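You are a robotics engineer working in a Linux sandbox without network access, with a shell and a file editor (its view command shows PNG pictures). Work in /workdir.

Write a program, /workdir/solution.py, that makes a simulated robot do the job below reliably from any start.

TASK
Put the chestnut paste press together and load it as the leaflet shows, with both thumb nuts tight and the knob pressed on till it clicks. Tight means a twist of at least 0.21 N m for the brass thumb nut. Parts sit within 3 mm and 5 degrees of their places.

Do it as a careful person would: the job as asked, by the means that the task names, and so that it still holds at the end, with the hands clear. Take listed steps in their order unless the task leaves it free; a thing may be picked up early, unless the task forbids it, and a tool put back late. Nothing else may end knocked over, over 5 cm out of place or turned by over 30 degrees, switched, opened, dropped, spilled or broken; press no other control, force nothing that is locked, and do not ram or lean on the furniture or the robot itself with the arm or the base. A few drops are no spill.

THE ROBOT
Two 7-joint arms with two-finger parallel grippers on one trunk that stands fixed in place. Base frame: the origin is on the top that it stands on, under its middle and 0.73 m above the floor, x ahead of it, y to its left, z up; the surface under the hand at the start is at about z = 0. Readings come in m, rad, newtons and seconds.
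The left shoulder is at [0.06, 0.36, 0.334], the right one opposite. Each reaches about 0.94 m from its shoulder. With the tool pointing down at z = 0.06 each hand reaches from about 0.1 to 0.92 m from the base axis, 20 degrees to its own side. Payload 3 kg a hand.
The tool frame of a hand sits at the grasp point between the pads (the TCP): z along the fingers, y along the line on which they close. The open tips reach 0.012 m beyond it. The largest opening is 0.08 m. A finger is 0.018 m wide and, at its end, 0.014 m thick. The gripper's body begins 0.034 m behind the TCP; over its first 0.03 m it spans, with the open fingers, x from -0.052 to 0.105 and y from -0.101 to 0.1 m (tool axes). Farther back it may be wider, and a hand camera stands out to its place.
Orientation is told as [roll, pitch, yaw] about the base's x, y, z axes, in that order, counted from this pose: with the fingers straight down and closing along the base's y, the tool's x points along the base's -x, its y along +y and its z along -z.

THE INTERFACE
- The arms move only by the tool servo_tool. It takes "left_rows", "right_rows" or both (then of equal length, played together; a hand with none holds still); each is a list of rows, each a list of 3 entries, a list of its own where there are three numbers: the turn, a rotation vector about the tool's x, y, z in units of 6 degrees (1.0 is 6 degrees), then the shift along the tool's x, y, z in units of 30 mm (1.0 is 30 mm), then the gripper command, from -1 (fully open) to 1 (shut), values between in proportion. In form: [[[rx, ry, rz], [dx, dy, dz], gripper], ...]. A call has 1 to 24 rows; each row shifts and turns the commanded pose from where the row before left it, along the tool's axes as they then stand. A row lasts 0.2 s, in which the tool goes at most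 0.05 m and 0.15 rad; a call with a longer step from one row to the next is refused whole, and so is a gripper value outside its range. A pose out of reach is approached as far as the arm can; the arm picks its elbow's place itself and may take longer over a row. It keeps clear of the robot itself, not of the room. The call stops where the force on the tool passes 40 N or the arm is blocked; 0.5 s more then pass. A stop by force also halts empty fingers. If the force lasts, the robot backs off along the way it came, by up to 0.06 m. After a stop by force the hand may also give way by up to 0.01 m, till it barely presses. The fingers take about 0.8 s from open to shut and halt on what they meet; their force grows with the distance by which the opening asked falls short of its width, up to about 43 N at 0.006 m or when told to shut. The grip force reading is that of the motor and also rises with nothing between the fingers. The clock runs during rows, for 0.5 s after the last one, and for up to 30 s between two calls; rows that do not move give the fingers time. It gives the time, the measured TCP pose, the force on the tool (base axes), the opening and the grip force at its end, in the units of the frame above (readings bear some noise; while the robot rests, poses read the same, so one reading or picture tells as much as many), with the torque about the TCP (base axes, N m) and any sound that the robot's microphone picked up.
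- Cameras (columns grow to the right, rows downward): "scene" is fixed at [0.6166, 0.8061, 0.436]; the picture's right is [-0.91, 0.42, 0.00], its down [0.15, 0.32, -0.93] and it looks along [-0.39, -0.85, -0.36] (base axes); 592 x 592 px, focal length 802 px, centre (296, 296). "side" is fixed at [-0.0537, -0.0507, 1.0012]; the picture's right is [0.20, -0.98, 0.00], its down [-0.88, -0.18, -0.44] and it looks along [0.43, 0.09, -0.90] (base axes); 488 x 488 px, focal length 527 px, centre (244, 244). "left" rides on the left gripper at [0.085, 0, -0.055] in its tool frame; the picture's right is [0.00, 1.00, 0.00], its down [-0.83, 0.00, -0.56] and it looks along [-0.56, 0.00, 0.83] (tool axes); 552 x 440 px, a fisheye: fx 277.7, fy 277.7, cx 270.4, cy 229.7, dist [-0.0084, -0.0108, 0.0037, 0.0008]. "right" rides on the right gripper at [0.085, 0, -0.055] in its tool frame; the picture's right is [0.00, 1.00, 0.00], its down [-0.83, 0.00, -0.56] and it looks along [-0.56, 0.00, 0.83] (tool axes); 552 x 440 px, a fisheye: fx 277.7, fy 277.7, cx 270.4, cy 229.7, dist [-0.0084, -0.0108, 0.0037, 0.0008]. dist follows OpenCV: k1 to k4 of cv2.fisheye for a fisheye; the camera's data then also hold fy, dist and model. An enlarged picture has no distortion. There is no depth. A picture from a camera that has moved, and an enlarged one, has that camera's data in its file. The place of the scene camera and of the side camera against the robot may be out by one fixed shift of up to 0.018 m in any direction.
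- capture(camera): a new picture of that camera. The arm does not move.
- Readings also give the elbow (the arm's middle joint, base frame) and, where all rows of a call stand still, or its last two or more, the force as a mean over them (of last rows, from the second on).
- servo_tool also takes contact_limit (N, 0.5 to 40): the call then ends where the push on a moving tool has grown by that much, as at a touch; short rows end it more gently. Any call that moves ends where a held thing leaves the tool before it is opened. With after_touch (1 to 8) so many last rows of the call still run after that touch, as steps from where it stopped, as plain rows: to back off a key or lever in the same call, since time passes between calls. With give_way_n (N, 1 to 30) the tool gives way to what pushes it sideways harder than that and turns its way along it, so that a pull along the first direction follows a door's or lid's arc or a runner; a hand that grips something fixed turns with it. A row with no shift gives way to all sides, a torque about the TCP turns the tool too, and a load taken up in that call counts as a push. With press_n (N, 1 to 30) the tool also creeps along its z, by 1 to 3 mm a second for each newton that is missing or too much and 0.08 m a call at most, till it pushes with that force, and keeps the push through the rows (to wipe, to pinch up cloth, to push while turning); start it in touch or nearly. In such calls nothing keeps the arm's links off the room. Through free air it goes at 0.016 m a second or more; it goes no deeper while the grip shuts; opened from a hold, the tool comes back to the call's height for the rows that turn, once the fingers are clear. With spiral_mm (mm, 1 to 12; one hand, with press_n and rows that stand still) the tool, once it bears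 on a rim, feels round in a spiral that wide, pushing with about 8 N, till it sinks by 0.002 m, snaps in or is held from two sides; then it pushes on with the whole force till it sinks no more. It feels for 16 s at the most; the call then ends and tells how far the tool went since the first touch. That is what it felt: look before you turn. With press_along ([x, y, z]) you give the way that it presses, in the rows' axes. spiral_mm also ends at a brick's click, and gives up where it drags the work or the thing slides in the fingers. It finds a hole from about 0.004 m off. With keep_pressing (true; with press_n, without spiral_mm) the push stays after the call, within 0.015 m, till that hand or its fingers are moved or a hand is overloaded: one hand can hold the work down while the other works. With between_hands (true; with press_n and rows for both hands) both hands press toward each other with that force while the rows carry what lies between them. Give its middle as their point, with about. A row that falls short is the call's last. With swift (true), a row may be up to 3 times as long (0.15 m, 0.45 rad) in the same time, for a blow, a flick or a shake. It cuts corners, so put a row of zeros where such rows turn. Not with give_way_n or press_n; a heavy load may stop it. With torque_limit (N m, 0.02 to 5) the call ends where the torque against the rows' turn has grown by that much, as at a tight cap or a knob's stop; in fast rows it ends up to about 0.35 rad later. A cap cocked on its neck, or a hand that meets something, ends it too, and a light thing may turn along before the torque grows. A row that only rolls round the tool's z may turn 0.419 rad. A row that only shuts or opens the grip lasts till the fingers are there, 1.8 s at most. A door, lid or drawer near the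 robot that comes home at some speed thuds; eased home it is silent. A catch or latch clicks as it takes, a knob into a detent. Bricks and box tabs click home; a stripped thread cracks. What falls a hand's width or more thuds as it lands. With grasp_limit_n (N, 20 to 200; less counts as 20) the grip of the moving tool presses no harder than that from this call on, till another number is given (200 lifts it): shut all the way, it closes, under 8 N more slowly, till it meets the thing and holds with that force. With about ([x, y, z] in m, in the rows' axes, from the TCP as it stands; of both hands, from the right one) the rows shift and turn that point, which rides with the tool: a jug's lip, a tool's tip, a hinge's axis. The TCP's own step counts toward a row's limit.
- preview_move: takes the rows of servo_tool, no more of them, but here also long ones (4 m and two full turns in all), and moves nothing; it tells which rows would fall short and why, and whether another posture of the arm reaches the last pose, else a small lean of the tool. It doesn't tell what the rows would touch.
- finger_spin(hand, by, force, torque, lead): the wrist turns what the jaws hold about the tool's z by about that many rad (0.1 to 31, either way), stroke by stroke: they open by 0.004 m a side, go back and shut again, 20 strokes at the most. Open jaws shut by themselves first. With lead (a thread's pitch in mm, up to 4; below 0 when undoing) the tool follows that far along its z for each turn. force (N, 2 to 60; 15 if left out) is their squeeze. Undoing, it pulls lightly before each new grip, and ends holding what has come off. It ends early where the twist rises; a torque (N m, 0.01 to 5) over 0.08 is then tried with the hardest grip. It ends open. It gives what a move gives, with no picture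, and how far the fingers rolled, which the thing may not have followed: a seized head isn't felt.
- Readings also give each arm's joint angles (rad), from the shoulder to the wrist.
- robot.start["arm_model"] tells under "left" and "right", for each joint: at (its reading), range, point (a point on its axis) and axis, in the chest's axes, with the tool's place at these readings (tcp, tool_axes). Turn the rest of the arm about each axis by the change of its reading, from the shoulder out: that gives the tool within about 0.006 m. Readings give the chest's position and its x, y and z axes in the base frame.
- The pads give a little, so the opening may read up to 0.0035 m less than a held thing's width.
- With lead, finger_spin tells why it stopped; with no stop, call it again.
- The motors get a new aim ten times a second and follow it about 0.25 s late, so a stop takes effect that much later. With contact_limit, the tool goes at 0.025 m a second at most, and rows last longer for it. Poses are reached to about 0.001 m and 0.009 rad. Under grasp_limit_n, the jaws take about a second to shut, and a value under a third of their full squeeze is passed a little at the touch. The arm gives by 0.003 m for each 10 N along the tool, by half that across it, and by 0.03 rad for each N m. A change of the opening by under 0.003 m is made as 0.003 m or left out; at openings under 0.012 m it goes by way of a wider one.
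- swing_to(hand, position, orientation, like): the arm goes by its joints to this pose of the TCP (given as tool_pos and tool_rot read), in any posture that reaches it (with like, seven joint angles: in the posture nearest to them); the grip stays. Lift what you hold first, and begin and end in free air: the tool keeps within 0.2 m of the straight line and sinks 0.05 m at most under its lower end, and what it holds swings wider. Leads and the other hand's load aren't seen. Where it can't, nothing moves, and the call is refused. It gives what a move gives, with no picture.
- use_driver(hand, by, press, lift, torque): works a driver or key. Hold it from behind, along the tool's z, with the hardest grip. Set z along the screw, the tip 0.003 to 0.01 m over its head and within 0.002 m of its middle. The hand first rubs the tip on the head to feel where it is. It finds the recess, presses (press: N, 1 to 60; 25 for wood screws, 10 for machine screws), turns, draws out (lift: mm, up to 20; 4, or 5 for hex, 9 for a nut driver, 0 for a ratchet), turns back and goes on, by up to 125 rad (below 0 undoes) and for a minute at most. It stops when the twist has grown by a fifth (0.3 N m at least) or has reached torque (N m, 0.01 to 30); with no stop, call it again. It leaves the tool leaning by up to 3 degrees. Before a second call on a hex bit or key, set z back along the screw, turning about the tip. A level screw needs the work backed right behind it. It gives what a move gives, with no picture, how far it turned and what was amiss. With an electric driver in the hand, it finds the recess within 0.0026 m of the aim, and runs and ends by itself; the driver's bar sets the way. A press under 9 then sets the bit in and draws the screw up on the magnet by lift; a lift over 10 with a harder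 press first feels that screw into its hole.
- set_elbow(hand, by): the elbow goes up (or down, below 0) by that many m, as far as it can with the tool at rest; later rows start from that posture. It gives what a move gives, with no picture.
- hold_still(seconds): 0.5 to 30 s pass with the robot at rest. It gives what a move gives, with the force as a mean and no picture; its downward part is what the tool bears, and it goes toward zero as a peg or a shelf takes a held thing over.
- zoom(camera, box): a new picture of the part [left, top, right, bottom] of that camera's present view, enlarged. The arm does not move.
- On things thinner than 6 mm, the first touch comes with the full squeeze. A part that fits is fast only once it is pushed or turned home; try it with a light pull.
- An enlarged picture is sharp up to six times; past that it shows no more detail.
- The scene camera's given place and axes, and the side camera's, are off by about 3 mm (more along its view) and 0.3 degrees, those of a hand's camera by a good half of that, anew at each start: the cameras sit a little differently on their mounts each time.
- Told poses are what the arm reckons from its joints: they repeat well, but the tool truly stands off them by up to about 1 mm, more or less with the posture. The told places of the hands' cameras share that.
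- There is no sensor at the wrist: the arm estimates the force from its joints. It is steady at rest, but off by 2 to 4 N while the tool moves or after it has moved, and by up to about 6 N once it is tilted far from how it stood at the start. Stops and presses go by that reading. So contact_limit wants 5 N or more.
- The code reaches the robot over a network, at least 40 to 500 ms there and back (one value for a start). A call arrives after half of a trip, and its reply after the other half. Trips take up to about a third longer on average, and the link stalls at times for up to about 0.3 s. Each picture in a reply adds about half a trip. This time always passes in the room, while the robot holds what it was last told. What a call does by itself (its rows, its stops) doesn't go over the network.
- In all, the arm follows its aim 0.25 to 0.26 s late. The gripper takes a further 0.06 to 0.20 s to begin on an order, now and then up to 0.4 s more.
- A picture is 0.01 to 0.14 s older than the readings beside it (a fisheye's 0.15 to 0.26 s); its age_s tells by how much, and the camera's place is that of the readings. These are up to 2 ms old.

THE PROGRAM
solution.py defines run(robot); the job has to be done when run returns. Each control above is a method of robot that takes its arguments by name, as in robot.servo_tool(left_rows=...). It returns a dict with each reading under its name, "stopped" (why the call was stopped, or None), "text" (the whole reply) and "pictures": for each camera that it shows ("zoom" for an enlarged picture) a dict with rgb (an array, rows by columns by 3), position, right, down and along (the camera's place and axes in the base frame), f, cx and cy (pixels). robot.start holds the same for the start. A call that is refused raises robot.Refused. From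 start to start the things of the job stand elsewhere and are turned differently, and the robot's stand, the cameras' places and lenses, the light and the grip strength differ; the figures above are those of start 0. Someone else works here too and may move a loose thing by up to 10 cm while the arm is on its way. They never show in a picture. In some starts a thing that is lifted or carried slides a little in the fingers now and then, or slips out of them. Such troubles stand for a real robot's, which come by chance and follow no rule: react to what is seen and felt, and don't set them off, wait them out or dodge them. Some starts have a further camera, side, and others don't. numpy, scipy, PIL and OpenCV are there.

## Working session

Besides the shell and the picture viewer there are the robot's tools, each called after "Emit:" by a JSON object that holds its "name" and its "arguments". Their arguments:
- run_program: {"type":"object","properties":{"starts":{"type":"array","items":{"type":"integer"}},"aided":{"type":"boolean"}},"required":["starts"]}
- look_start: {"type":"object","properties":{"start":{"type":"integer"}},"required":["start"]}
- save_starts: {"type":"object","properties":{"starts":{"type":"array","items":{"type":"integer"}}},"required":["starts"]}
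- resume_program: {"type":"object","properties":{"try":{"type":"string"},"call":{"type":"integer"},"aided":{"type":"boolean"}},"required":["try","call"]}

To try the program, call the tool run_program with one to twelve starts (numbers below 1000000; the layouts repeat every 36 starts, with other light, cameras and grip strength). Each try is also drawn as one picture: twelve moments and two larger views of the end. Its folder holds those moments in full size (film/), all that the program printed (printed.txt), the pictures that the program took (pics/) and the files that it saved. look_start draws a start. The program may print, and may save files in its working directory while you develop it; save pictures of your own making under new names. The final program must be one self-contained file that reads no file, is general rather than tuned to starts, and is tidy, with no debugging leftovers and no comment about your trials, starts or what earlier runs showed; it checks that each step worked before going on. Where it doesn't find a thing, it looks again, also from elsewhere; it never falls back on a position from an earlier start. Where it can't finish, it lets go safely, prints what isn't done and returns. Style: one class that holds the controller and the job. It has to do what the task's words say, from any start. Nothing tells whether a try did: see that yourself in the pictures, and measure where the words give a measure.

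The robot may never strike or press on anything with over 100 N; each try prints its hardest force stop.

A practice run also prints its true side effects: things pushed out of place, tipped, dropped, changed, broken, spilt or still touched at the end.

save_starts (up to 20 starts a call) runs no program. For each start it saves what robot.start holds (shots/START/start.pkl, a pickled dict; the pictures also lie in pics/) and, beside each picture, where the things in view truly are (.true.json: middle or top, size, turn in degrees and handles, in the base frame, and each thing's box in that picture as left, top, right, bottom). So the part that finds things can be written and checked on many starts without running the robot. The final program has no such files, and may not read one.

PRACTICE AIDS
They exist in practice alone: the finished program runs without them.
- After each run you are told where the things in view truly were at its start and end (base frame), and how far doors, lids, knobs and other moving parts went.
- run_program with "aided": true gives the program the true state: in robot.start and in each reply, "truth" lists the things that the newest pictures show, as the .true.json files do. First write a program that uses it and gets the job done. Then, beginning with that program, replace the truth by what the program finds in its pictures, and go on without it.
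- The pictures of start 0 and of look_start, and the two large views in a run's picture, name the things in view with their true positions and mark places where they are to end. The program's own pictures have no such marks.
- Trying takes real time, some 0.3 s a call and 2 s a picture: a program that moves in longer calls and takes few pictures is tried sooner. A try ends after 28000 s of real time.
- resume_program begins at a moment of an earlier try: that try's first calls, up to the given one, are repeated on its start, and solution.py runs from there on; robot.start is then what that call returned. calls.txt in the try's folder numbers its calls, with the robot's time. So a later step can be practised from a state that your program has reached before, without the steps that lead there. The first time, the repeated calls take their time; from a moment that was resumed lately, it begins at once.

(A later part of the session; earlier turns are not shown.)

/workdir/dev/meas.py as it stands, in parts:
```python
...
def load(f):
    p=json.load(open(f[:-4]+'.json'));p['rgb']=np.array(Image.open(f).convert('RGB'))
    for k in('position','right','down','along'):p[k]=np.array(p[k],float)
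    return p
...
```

View /workdir/pics/a.png

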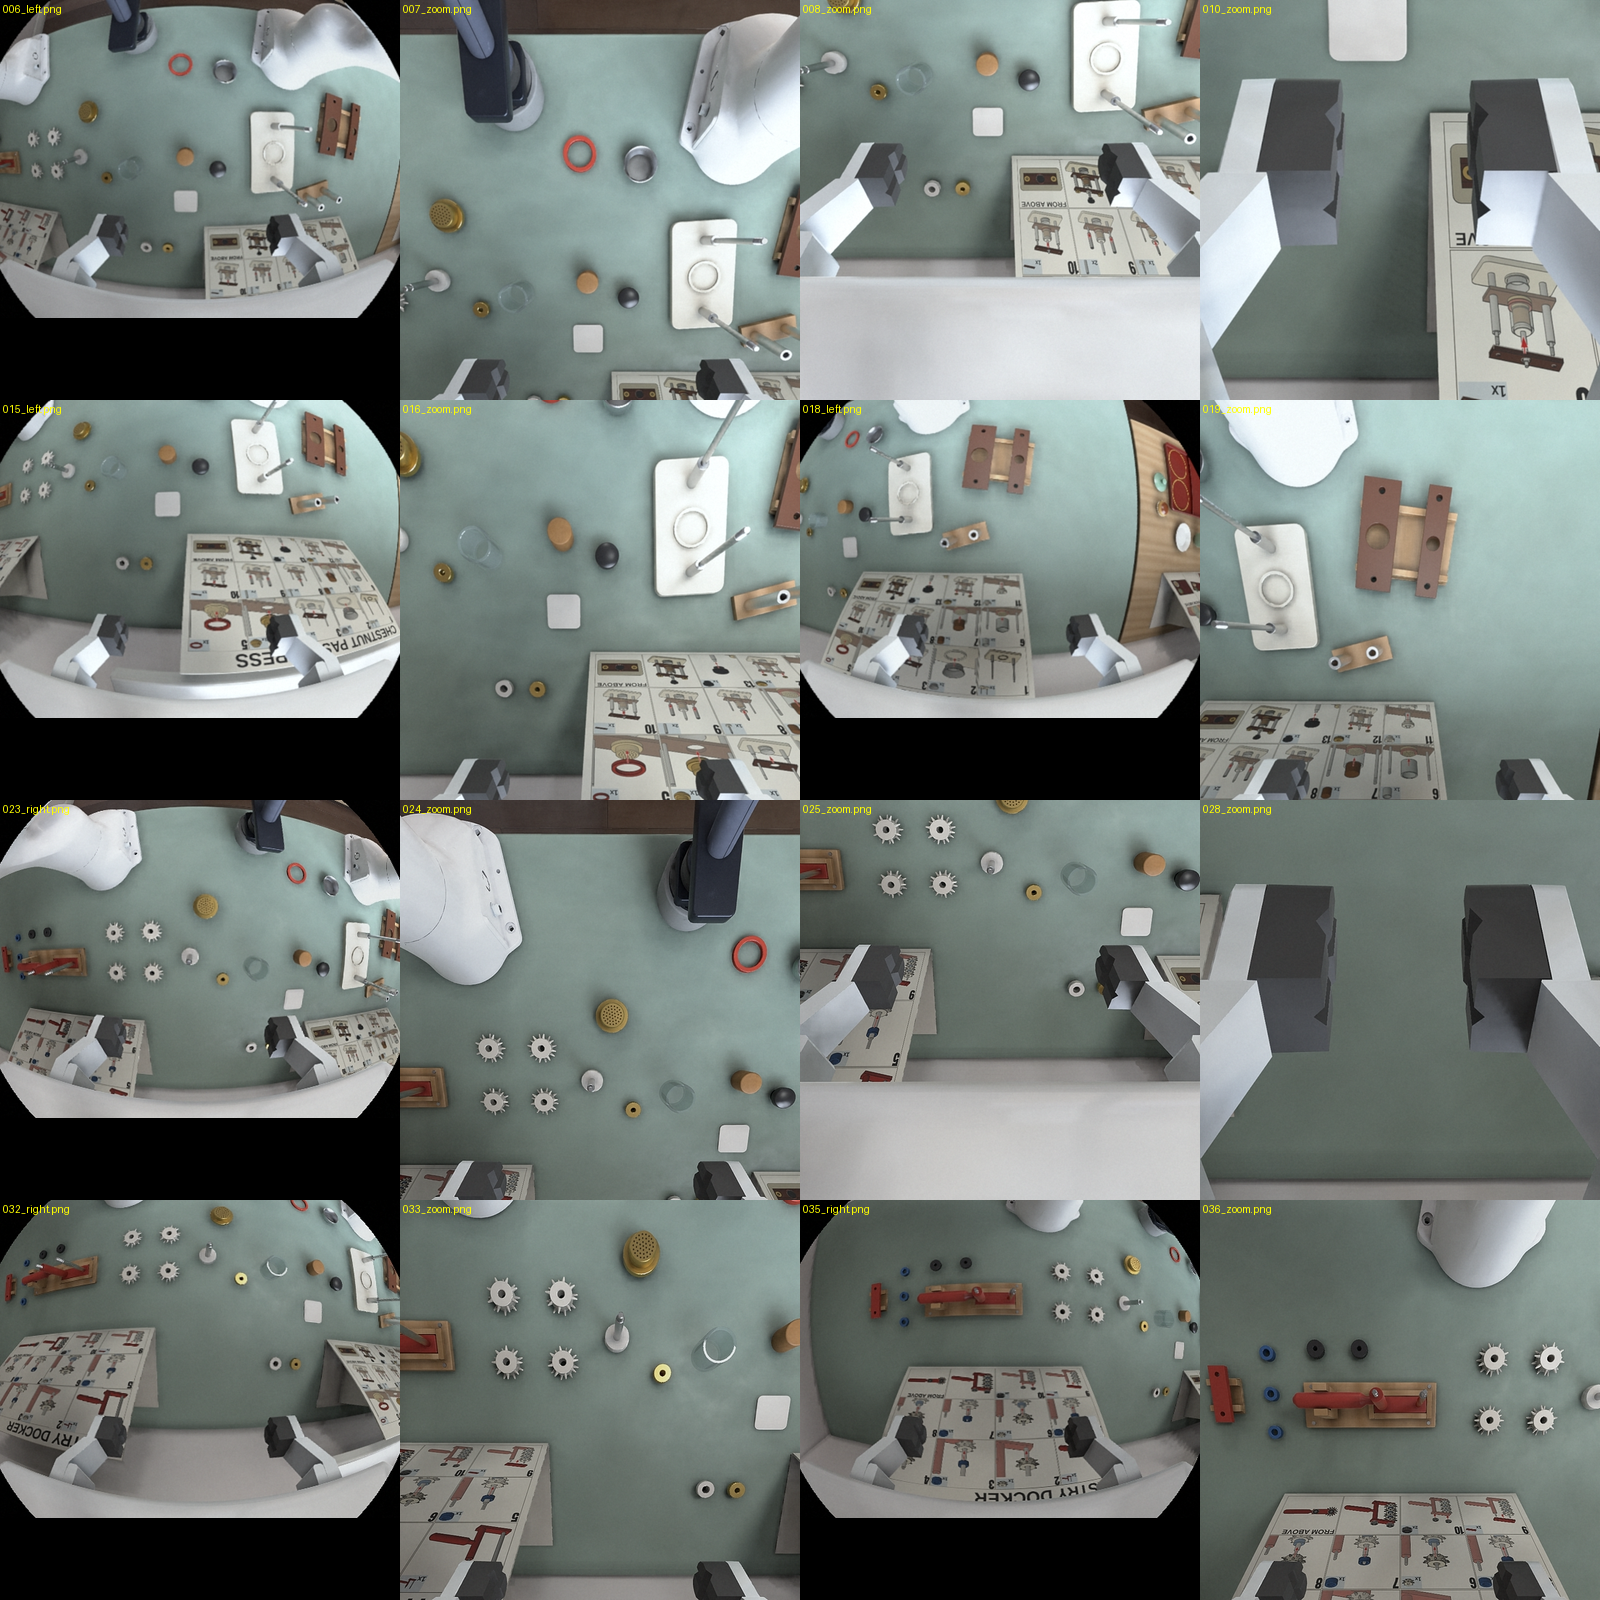

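```bash
cd /workdir; ls; ls dev runs; cat dev/base.py dev/kin.py
```

```text
dev
pics
runs
shots
solution.py
start0
dev:
base.py
e1.py
e2.py
e3.py
e4.py
e5.py
e6.py
kin.py
m1.py
m2.py
m3.py
meas.py
mont.py
t1.py
t2.py

runs:
002_start0
003_start0
004_start0
005_start0
006_start0
007_start0
008_start0
008_start1
008_start10
008_start11
008_start2
008_start3
008_start4
008_start5
008_start6
008_start7
008_start8
008_start9
import numpy as np, cv2, os, pickle, time
from scipy.spatial.transform import Rotation as Rot
R0=np.diag([-1.,1.,-1.])
def rpy2R(r): return Rot.from_euler('xyz',r).as_matrix()@R0
def R2rpy(R): return Rot.from_matrix(R@R0).as_euler('xyz')
def Rz(a): return Rot.from_rotvec([0,0,a]).as_matrix()
def Ry(a): return Rot.from_rotvec([0,a,0]).as_matrix()
def Rx(a): return Rot.from_rotvec([a,0,0]).as_matrix()
D=np.pi/180
def tool(yaw,tilt=0,roll=0): return Rz(yaw*D)@Ry(tilt*D)@Rx(roll*D)@R0
CAMP=np.array([0.085,0,-0.055])
def project(pic,P):
    P=np.atleast_2d(P)-np.array(pic['position'])
    x=P@np.array(pic['right']);y=P@np.array(pic['down']);z=P@np.array(pic['along'])
    if pic.get('model')=='fisheye':
        r=np.hypot(x,y)+1e-12;th=np.arctan2(r,z);k=pic['dist']
        td=th*(1+k[0]*th**2+k[1]*th**4+k[2]*th**6+k[3]*th**8)
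        return np.c_[pic['f']*td*x/r+pic['cx'],pic['fy']*td*y/r+pic['cy']]
    return np.c_[pic['f']*x/z+pic['cx'],pic['f']*y/z+pic['cy']]
class X:
    def __init__(s,robot):
        s.robot=robot;s.r=robot.start;s.g={h:1-2*s.r[h+'_opening']/0.08 for h in('left','right')}
        s.truth={}
        s.cam={}
        s.upd(robot.start)
    def upd(s,r):
        if 'left_tool_pos' in r: s.r=r
        for t in r.get('truth',[]) or []:
            s.truth.setdefault(t['name'],[])
            s.truth[t['name']]=[u for u in s.truth[t['name']] if np.linalg.norm(np.array(u['centre'])-t['centre'])>0.02]+[t]
        for k,p in (r.get('pictures') or {}).items(): s.cam[k]=p
        return r
    def pose(s,h): return np.array(s.r[h+'_tool_pos']),rpy2R(s.r[h+'_tool_rot'])
    def rows(s,h,p,R,step=0.04,ang=0.14,frm=None):
        p0,Ra=frm or s.pose(h)
        rv=Rot.from_matrix(Ra.T@R).as_rotvec()
        n=max(1,int(np.ceil(max(np.linalg.norm(p-p0)/step,np.linalg.norm(rv)/ang))))
        out=[];Rc=Ra
        for i in range(n):
            out.append([list(rv/n/(6*D)),list(Rc.T@(p-p0)/n/0.03),float(np.clip(s.g[h],-1,1))])
            Rc=Rc@Rot.from_rotvec(rv/n).as_matrix()
        return out
    def move(s,h,p,R=None,step=0.04,**kw):
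        p=np.array(p,float)
        if R is None: R=s.pose(h)[1]
        rows=s.rows(h,p,R,step)
        for i in range(0,len(rows),24):
            r=s.upd(s.robot.servo_tool(**{h+'_rows':rows[i:i+24]},**kw))
            if r['stopped']: break
        q,Q=s.pose(h)
        print(h,'move',np.round(p,4),'err mm',np.round((q-p)*1000,1),'rot',np.round(Rot.from_matrix(Q@R.T).as_rotvec(),4),'F',r[h+'_contact_force'],r['stopped'],list(r.get('pictures',{})),'t',r['t'])
        return r
    def grip(s,h,w,**kw):
        s.g[h]=1-2*w/0.08
        r=s.upd(s.robot.servo_tool(**{h+'_rows':[[[0,0,0],[0,0,0],s.g[h]]]},**kw))
        print(h,'grip',w,r[h+'_opening'],r[h+'_gripper_force'],r[h+'_contact_force'],r['stopped'])
        return r
    def nominal(s,h):
        p,R=s.pose(h);c=dict(s.robot.start['pictures'][h]) if h in s.robot.start.get('pictures',{}) else dict(f=277.7,fy=277.7,cx=270.4,cy=229.7,dist=[0,0,0,0],model='fisheye')
        a=34.2*D
        c.update(position=p+R@CAMP,right=R[:,1],down=R@[-np.cos(a),0,-np.sin(a)],along=R@[-np.sin(a),0,np.cos(a)])
        return c
    def zoom(s,cam,P,rad):
        c=s.nominal(cam) if cam in('left','right') else s.cam[cam]
        u=project(c,P)[0];w=c['f']*rad/np.linalg.norm(np.array(P)-c['position'])
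        box=[float(u[0]-w),float(u[1]-w),float(u[0]+w),float(u[1]+w)]
        H,W=c['rgb'].shape[:2];box=[float(np.clip(b,0,m)) for b,m in zip(box,(W,H,W,H))]
        r=s.robot.zoom(camera=cam,box=box);s.upd(r)
        p=r['pictures']['zoom']
        print('zoom',cam,np.round(box),p['rgb'].shape,p['f'],p['cx'],p['cy'],p['along'],r['text'])
        return p
    def view(s,h,P,yaw,tilt,dist,off=0):
        R=tool(yaw,tilt);a=(34.2+off)*D
        d=R@[-np.sin(a),0,np.cos(a)]
        return s.move(h,np.array(P)-d*dist-R@CAMP,R)
LOW=np.array([-2.862,-1.728,-2.862,0.105,-2.862,-0.576,-3.648]);HIGH=np.array([2.862,1.728,2.862,3.037,2.862,3.124,2.077])
SIDE={'left':-1,'right':1}
def unit(v): return v/np.linalg.norm(v,axis=-1,keepdims=True)
def rot(ax,a):
    a=np.asarray(a);c,s=np.cos(a),np.sin(a);M=np.zeros(a.shape+(3,3));i,j=(ax+1)%3,(ax+2)%3
    M[...,ax,ax]=1;M[...,i,i]=M[...,j,j]=c;M[...,j,i]=s;M[...,i,j]=-s
    return M
def fk(h,q):
    q=np.asarray(q,float);s=SIDE[h];S=np.array([.06,-.36*s,.334])+np.zeros(q.shape[:-1]+(3,))
    R3=rot(2,s*q[...,0])@rot(1,q[...,1])@rot(2,s*q[...,2]);E=S+R3@[.0825,0,.316]
    R4=R3@rot(1,q[...,3]);W=E+R4@[-.0825,0,.384]
    R6=R4@rot(2,s*q[...,4])@rot(1,q[...,5]);P=W+R6@[-.088,0,.207]
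    return P,R6@rot(2,s*q[...,6]),(S,R3,E,R4,W,R6)
def ang(a,b,n): return np.arctan2((np.cross(a,b)*n).sum(-1),(a*b).sum(-1))
def ik(h,p,R,q7=None):
    s=SIDE[h];S=np.array([.06,-.36*s,.334])
    if q7 is None:q7=np.linspace(LOW[6],HIGH[6],96)
    R6=R@rot(2,-s*q7);v=p-R6@[-.088,0,.207]-S;d=np.linalg.norm(v,axis=-1)
    l1,l2=np.hypot(.0825,.316),np.hypot(.0825,.384);a1,a2=np.arctan2(.0825,.316),np.arctan2(.0825,.384)
    with np.errstate(invalid='ignore'):
        q4=np.arccos((d*d-l1*l1-l2*l2)/(2*l1*l2))+a1+a2
        w=rot(1,-q4)@[.0825,0,.316]+[-.0825,0,.384]
        v6=np.einsum('nij,ni->nj',R6,v);b=np.arctan2(-v6[:,0],v6[:,2]);c=np.arccos(w[:,2]/np.hypot(v6[:,0],v6[:,2]))
    out=[]
    for q6 in(b+c,b-c):
        R5=R6@rot(1,-q6);v5=np.einsum('nij,ni->nj',R5,v)
        q5=-np.arctan2(v5[:,1]*w[:,0],v5[:,0]*w[:,0]);R3=R5@rot(2,-q5)@rot(1,-q4)
        for k in(1,-1):
            q=np.c_[s*np.arctan2(k*R3[:,1,2],k*R3[:,0,2]),k*np.arccos(np.clip(R3[:,2,2],-1,1)),s*np.arctan2(k*R3[:,2,1],-k*R3[:,2,0]),q4,s*q5,(q6-LOW[5])%(2*np.pi)+LOW[5],q7]
            out.append(q)
    q=np.vstack(out)
    return q[((q>=LOW)&(q<=HIGH)).all(1)]
```

```bash
cd /workdir; cat dev/meas.py dev/e6.py dev/mont.py; ls shots/0 shots/0/pics; python3 -c "
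import json
print(json.dumps(json.load(open('shots/0/pics/000_scene.true.json')))[:4000])"
```

```text
import sys,json,pickle,glob
sys.path.insert(0,'/workdir/dev')
from base import *
from PIL import Image
def load(f):
    p=json.load(open(f[:-4]+'.json'));p['rgb']=np.array(Image.open(f).convert('RGB'))
    for k in('position','right','down','along'):p[k]=np.array(p[k],float)
    return p
def lathe_pts(prof,cam,off=(0,0),n=72):
    """prof closed polygon (mm); cam in part frame mm"""
    P=[];T=[];a=np.linspace(0,2*np.pi,n,endpoint=False)+.01
    for r,z in prof:
        if r<=0: continue
        P.append(np.c_[r*np.cos(a),r*np.sin(a),0*a+z]);T.append(np.c_[-np.sin(a),np.cos(a),0*a])
    c=cam-np.r_[off,0];ph=np.arctan2(c[1],c[0]);d=np.hypot(c[0],c[1])
    for (r0,z0),(r1,z1) in zip(prof,prof[1:]):
        if z1-z0>3 and r0>0:
            k=(r1-r0)/(z1-z0);cs=np.clip((r0+k*(c[2]-z0))/d,-1,1);t=np.linspace(.1,.9,16)
            for sg in(-1,1):
                b=ph+sg*np.arccos(cs);A=np.array([r0*np.cos(b),r0*np.sin(b),z0]);B=np.array([r1*np.cos(b),r1*np.sin(b),z1])
                P.append(A+t[:,None]*(B-A));T.append(np.tile((B-A)/np.linalg.norm(B-A),(len(t),1)))
    return np.vstack(P)+np.r_[off,0],np.vstack(T)
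def lathe_in(prof,Q,off=(0,0)):
    pr=np.array(prof,float);m=np.zeros((2000,400),np.uint8)
    cv2.fillPoly(m,[np.round(pr*10+[0,10]).astype(np.int32)],1);m=cv2.erode(m,np.ones((5,5),np.uint8))
    i=np.clip((Q[...,2]*10+10).round().astype(int),0,1999);j=np.clip((np.hypot(Q[...,0]-off[0],Q[...,1]-off[1])*10).round().astype(int),0,399)
    return m[i,j]>0
def box_pts(a,b,zs,rc=0):
    P=[];T=[];t=np.linspace(-1,1,30)*.95
    for z in zs:
        for s in(-1,1):
            P.append(np.c_[t*(a-rc),0*t+s*b,0*t+z]);T.append(np.tile([1.,0,0],(30,1)))
            P.append(np.c_[0*t+s*a,t*(b-rc),0*t+z]);T.append(np.tile([0,1.,0],(30,1)))
    return np.vstack(P),np.vstack(T)
def visible(P,cam,inside):
    d=cam-P;d/=np.linalg.norm(d,axis=1)[:,None];s=np.r_[np.arange(.4,8,.3),np.arange(8,200,1.)]
    return ~inside(P[:,None]+s[None,:,None]*d[:,None]).any(1)
def profiles(img,u,n,L):
    s=np.arange(-L-2,L+2.01,.5);t=np.c_[-n[:,1],n[:,0]];acc=0
    for k in(-2,0,2):
        q=(u[:,None]+s[None,:,None]*n[:,None]+k*t[:,None]).astype(np.float32)-.5
        acc=acc+cv2.remap(img,q[...,0],q[...,1],cv2.INTER_LINEAR,borderMode=cv2.BORDER_REPLICATE)/3
    g=np.linalg.norm(acc[:,4:]-acc[:,:-4],axis=2)/2
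    return s[2:-2],g
def fitdims(build,par,free,views,sig=(14,10,7,5,4,3,2,2,1.5,1.5,1.5),out=None,camsig=None):
    """views: (pic,centre(m),yaw). per view: 3 translation + yaw"""
    par=dict(par);X=np.r_[[par[k] for k in free],np.zeros(4*len(views))];X0=X.copy();nf=len(free)
    imgs=[cv2.GaussianBlur(v[0]['rgb'].astype(np.float32),(0,0),.8) for v in views]
    def geo(X,i,vis=False):
        pr=dict(par);pr.update(zip(free,X[:nf]));pic,c,yaw=views[i];e=X[nf+4*i:nf+4*i+4]
        R=Rz((yaw+e[3])*D);c=np.array(c)+e[:3]/1000;cam=R.T@(pic['position']-c)*1000
        P,T,ins=build(pr,cam)
        u=project(pic,P@R.T/1000+c)
        if not vis: return u
        t=project(pic,(P+.05*T)@R.T/1000+c)-u;t/=np.linalg.norm(t,axis=1)[:,None]+1e-12
        H,W=pic['rgb'].shape[:2]
        ok=visible(P,cam,ins)&(u>4).all(1)&(u[:,0]<W-4)&(u[:,1]<H-4)
        return u,np.c_[-t[:,1],t[:,0]],ok
    for i in range(len(views)):  # coarse shift
        u,n,ok=geo(X,i,True);u,n=u[ok],n[ok];im=cv2.GaussianBlur(imgs[i],(0,0),1.5)
        gx=cv2.Sobel(im,-1,1,0)/8;gy=cv2.Sobel(im,-1,0,1)/8;H,W=im.shape[:2];best=(-1,0)
        for dx in range(-110,111,3):
            for dy in range(-110,111,3):
                q=(u+[dx,dy]).astype(int);m=(q[:,0]>=0)&(q[:,0]<W)&(q[:,1]>=0)&(q[:,1]<H);q=q[m]
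                g=np.linalg.norm(gx[q[:,1],q[:,0]]*n[m,:1]+gy[q[:,1],q[:,0]]*n[m,1:],axis=1);sc=(g/(g+3)).sum()
                if sc>best[0]:best=(sc,(dx,dy))
        pic,c,_=views[i];k=(np.array(c)-pic['position'])@pic['along']/pic['f']*1000
        X[nf+4*i:nf+4*i+3]=k*(best[1][0]*pic['right']+best[1][1]*pic['down'])
    for it,sg in enumerate(sig):
        A=[];b=[];dbg=[]
        for i in range(len(views)):
            u,n,ok=geo(X,i,True);J=np.zeros((ok.sum(),len(X)))
            for j in list(range(nf))+list(range(nf+4*i,nf+4*i+4)):
                Y=X.copy();Y[j]+=.01;J[:,j]=((geo(Y,i)-u)[ok]*n[ok]).sum(1)/.01
            s,g=profiles(imgs[i],u[ok],n[ok],3*sg)
            pk=np.zeros_like(g,bool);pk[:,1:-1]=(g[:,1:-1]>=g[:,:-2])&(g[:,1:-1]>g[:,2:])
            sc=pk*g/(g+4)*np.exp(-s**2/2/sg**2);j=np.clip(sc.argmax(1),1,len(s)-2);r=np.arange(len(j))
            den=g[r,j-1]-2*g[r,j]+g[r,j+1];e=s[j]+np.clip(.25*(g[r,j-1]-g[r,j+1])/np.minimum(den,-1e-6),-.25,.25)
            w=sc[r,j]/ (1+(e/sg)**2)/sg
            A.append(J*w[:,None]);b.append(e*w);dbg.append((u[ok],n[ok],e,w))
        pw=np.r_[np.full(nf,.5),np.tile([.3,.3,.3,.3],len(views))]
        if camsig: pw[nf:]=np.tile([1/camsig]*3+[.3],len(views))
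        A=np.vstack(A+[np.diag(pw)]);b=np.r_[np.concatenate(b),pw*(X0-X)]
        X=X+np.linalg.lstsq(A,b,rcond=None)[0]
    print({k:round(float(v),2) for k,v in zip(free,X)},'\n   ',X[nf:].reshape(-1,4).round(2).tolist())
    ims=[]
    for i in range(len(views)):
        u,n,ok=geo(X,i,True);im=cv2.resize(views[i][0]['rgb'],None,fx=2,fy=2,interpolation=cv2.INTER_CUBIC)
        for q in u[ok]: cv2.circle(im,(int(q[0]*2*16-8),int(q[1]*2*16-8)),20,(255,0,255),-1,cv2.LINE_AA,4)
        ims.append(im)
    return dict(zip(free,X)),ims
def sheet(ims,out,size=660,cols=3):
    W=np.zeros(((len(ims)+cols-1)//cols*size,cols*size,3),np.uint8)
    for i,m in enumerate(ims):
        k=size/max(m.shape[:2]);m=cv2.resize(m,None,fx=k,fy=k,interpolation=cv2.INTER_AREA)[:size,:size]
        W[i//cols*size:i//cols*size+m.shape[0],i%cols*size:i%cols*size+m.shape[1]]=m
    Image.fromarray(W).save(out)
def L(fn):
    def build(p,cam):
        prof=fn(type('P',(),p));P,T=lathe_pts(prof,cam);return P,T,lambda Q:lathe_in(prof,Q)
    return build
def run(robot):
    x=X(robot);out=[]
    def swing(h,P,R):
        Q=ik(h,np.array(P),R);m=np.minimum(Q-LOW,HIGH-Q).min(1);Q=Q[m>.08]
        q=Q[(np.abs(Q[:,2])+np.abs(Q[:,4])).argmin()]
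        x.upd(robot.swing_to(hand=h,position=list(P),orientation=list(R2rpy(R)),like=list(q)))
    park={h:fk(h,[-1.0,-.5,0,2.3,0,1.34,0])[:2] for h in SIDE}
    for h in SIDE:
        p,R=x.pose(h);x.move(h,[min(p[0],.6),p[1],.4],R)
    swing('right',*park['right'])
    for h,cs in(('left',[(.22,.14),(.45,.18),(.36,.52)]),('right',[(.22,-.14),(.45,-.18),(.36,-.48)])):
        for i,c in enumerate(cs):
            R=tool(0,22);swing(h,np.r_[c,.45]-R@CAMP,R)
            out.append(('fish',h,robot.capture(camera=h)['pictures'][h],x.r))
            out.append(('zoom',h,robot.zoom(camera=h,box=[120,20,420,320])['pictures']['zoom'],x.r))
            if i==0:
                out.append(('open',h,robot.zoom(camera=h,box=[110,270,430,400])['pictures']['zoom'],x.r))
                x.grip(h,.02)
                out.append(('near',h,robot.zoom(camera=h,box=[200,275,340,400])['pictures']['zoom'],x.r))
                x.grip(h,.08)
        swing(h,*park[h])
    pickle.dump(out,open('views.pkl','wb'))
import sys,glob
from PIL import Image,ImageDraw
# usage: mont.py out size cols files...
out,size,cols=sys.argv[1],int(sys.argv[2]),int(sys.argv[3]);fs=sys.argv[4:]
rows=(len(fs)+cols-1)//cols
W=Image.new('RGB',(cols*size,rows*size))
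for i,f in enumerate(fs):
    m=Image.open(f).convert('RGB');k=size/max(m.size);m=m.resize((int(m.size[0]*k),int(m.size[1]*k)),Image.LANCZOS)
    ImageDraw.Draw(m).text((3,3),f.split('/')[-1],fill=(255,255,0))
    W.paste(m,((i%cols)*size,(i//cols)*size))
W.save(out)
shots/0:
pics
start.pkl

shots/0/pics:
000_left.json
000_left.png
000_left.true.json
000_right.json
000_right.png
000_right.true.json
000_scene.json
000_scene.png
000_scene.true.json
000_side.json
000_side.png
000_side.true.json
{"time_s": 0.0, "things": [{"name": "press base", "centre": [0.181, 0.006, 0.089], "size": [0.19, 0.11, 0.178], "yaw": 140.0, "tilt": 0, "foot_top_z": [0.0, 0.178], "box": [269, 217, 434, 386]}, {"name": "catch cup", "centre": [0.152, -0.158, 0.01], "size": [0.054, 0.053, 0.021], "yaw": -56.0, "tilt": 0, "foot_top_z": [0.0, 0.021], "box": [296, 292, 334, 317]}, {"name": "barrel shelf", "centre": [0.269, 0.281, 0.019], "size": [0.156, 0.056, 0.008], "yaw": -13.0, "tilt": 0, "foot_top_z": [0.015, 0.023], "box": [321, 451, 509, 513]}, {"name": "perforated die", "centre": [0.302, 0.167, 0.015], "size": [0.054, 0.054, 0.03], "yaw": 177.0, "tilt": 0, "foot_top_z": [0.0, 0.03], "box": [296, 411, 350, 455]}, {"name": "red seal ring", "centre": [0.314, -0.142, 0.004], "size": [0.054, 0.054, 0.007], "yaw": -94.0, "tilt": 0, "foot_top_z": [0.0, 0.007], "box": [190, 323, 231, 344]}, {"name": "clear barrel", "centre": [0.398, 0.026, 0.025], "size": [0.049, 0.049, 0.05], "yaw": 164.0, "tilt": 0, "foot_top_z": [0.0, 0.05], "box": [164, 354, 211, 411]}, {"name": "chestnut paste roll", "centre": [0.417, 0.106, 0.018], "size": [0.037, 0.037, 0.035], "yaw": 11.0, "tilt": 0, "foot_top_z": [0.0, 0.035], "box": [174, 404, 213, 451]}, {"name": "piston", "centre": [0.206, -0.3, 0.043], "size": [0.039, 0.039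, 0.085], "yaw": 98.0, "tilt": 0, "foot_top_z": [0.0, 0.085], "box": [231, 233, 256, 291]}, {"name": "long sleeve", "centre": [0.446, 0.323, 0.053], "size": [0.018, 0.018, 0.082], "yaw": -121.0, "tilt": 0, "foot_top_z": [0.012, 0.094], "box": [231, 474, 258, 580]}, {"name": "long sleeve", "centre": [0.418, 0.275, 0.053], "size": [0.018, 0.018, 0.082], "yaw": -121.0, "tilt": 0, "foot_top_z": [0.012, 0.094], "box": [244, 435, 268, 533]}, {"name": "top bar", "centre": [0.289, 0.365, 0.02], "size": [0.156, 0.034, 0.01], "yaw": -13.0, "tilt": 0, "foot_top_z": [0.015, 0.025], "box": [349, 510, 550, 572]}, {"name": "guide bush", "centre": [0.433, -0.175, 0.009], "size": [0.03, 0.03, 0.018], "yaw": 98.0, "tilt": 0, "foot_top_z": [0.0, 0.018], "box": [103, 325, 127, 345]}, {"name": "brass thumb nut", "centre": [0.38, -0.273, 0.007], "size": [0.028, 0.028, 0.014], "yaw": 87.0, "tilt": 0, "foot_top_z": [0.0, 0.014], "box": [126, 298, 147, 312]}, {"name": "brass thumb nut", "centre": [0.425, -0.343, 0.007], "size": [0.028, 0.028, 0.014], "yaw": -160.0, "tilt": 0, "foot_top_z": [0.0, 0.014], "box": [85, 287, 105, 301]}, {"name": "round knob", "centre": [0.461, -0.23, 0.013], "size": [0.038, 0.038, 0.025], "yaw": -99.0, "tilt": 0, "foot_top_z": [0.0, 0.025], "box": [70, 310, 100, 334]}, {"name": "press leaflet", "centre": [0.595, 0.109, 0.133], "size": [0.42, 0.193, 0.265], "yaw": -88.0, "tilt": 0, "foot_top_z": [0.0, 0.265], "box": [0, 295, 188, 592]}]}
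```

View /workdir/start0/pics/000_scene.png

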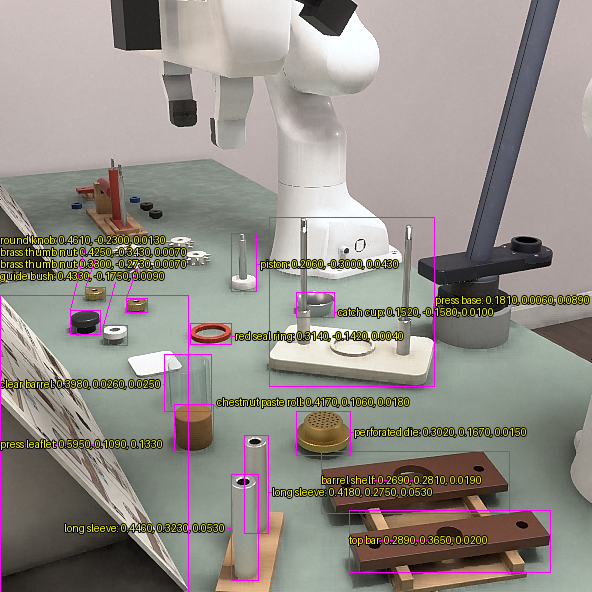

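```bash
cd /workdir; ls pics runs/008_start0/pics runs/002_start0/pics | head -100; python3 - <<'E'
import pickle,numpy as np
from PIL import Image
v=pickle.load(open('runs/008_start0/views.pkl','rb'))
ims=[p['rgb'] for k,h,p,r in v if k=='fish']
W=np.vstack([np.hstack(ims[:3]),np.hstack(ims[3:])])
Image.fromarray(W).save('pics/s0_fish.png')
print({k:(v_ if k!='rgb' else v_.shape) for k,v_ in v[0][2].items()})
print({k:(v_ if k!='rgb' else v_.shape) for k,v_ in v[1][2].items()})
print(v[0][3].keys())
E
```

```text
pics:
a.png
b.png
scenes0.png
scenes1.png

runs/002_start0/pics:
000_left.json
000_left.png
000_right.json
000_right.png
000_scene.json
000_scene.png
000_side.json
000_side.png
001_zoom.json
001_zoom.png
002_zoom.json
002_zoom.png
003_zoom.json
003_zoom.png
004_zoom.json
004_zoom.png
005_zoom.json
005_zoom.png

runs/008_start0/pics:
000_left.json
000_left.png
000_right.json
000_right.png
000_scene.json
000_scene.png
000_side.json
000_side.png
006_left.json
006_left.png
007_zoom.json
007_zoom.png
008_zoom.json
008_zoom.png
011_zoom.json
011_zoom.png
015_left.json
015_left.png
016_zoom.json
016_zoom.png
018_left.json
018_left.png
019_zoom.json
019_zoom.png
024_right.json
024_right.png
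025_zoom.json
025_zoom.png
026_zoom.json
026_zoom.png
028_zoom.json
028_zoom.png
032_right.json
032_right.png
033_zoom.json
033_zoom.png
036_right.json
036_right.png
037_zoom.json
037_zoom.png
{'position': array([0.2189, 0.1395, 0.4504]), 'right': array([0.0013, 1.    , 0.0015]), 'down': array([ 0.9766, -0.0017,  0.2152]), 'along': array([ 0.2152,  0.0011, -0.9766]), 'f': 277.7, 'cx': 270.4, 'cy': 229.7, 'fy': 277.7, 'dist': array([-0.0084, -0.0108,  0.0037,  0.0008]), 'model': 'fisheye', 'age_s': 0.186, 'rgb': (440, 552, 3)}
{'position': array([0.219 , 0.1395, 0.4504]), 'right': array([0.0013, 1.    , 0.0015]), 'down': array([ 0.9766, -0.0017,  0.2154]), 'along': array([ 0.2154,  0.0012, -0.9766]), 'f': 346.0, 'cx': 276.8, 'cy': 403.3, 'age_s': 0.187, 'rgb': (552, 552, 3)}
dict_keys(['stopped', 'text', 't', 'left_tool_pos', 'left_tool_rot', 'left_contact_force', 'left_wrist_torque', 'left_opening', 'left_gripper_force', 'left_joint angles', 'left_elbow', 'right_tool_pos', 'right_tool_rot', 'right_contact_force', 'right_wrist_torque', 'right_opening', 'right_gripper_force', 'right_joint angles', 'right_elbow', 'chest position', 'chest axes', 'truth', 'pictures'])
```

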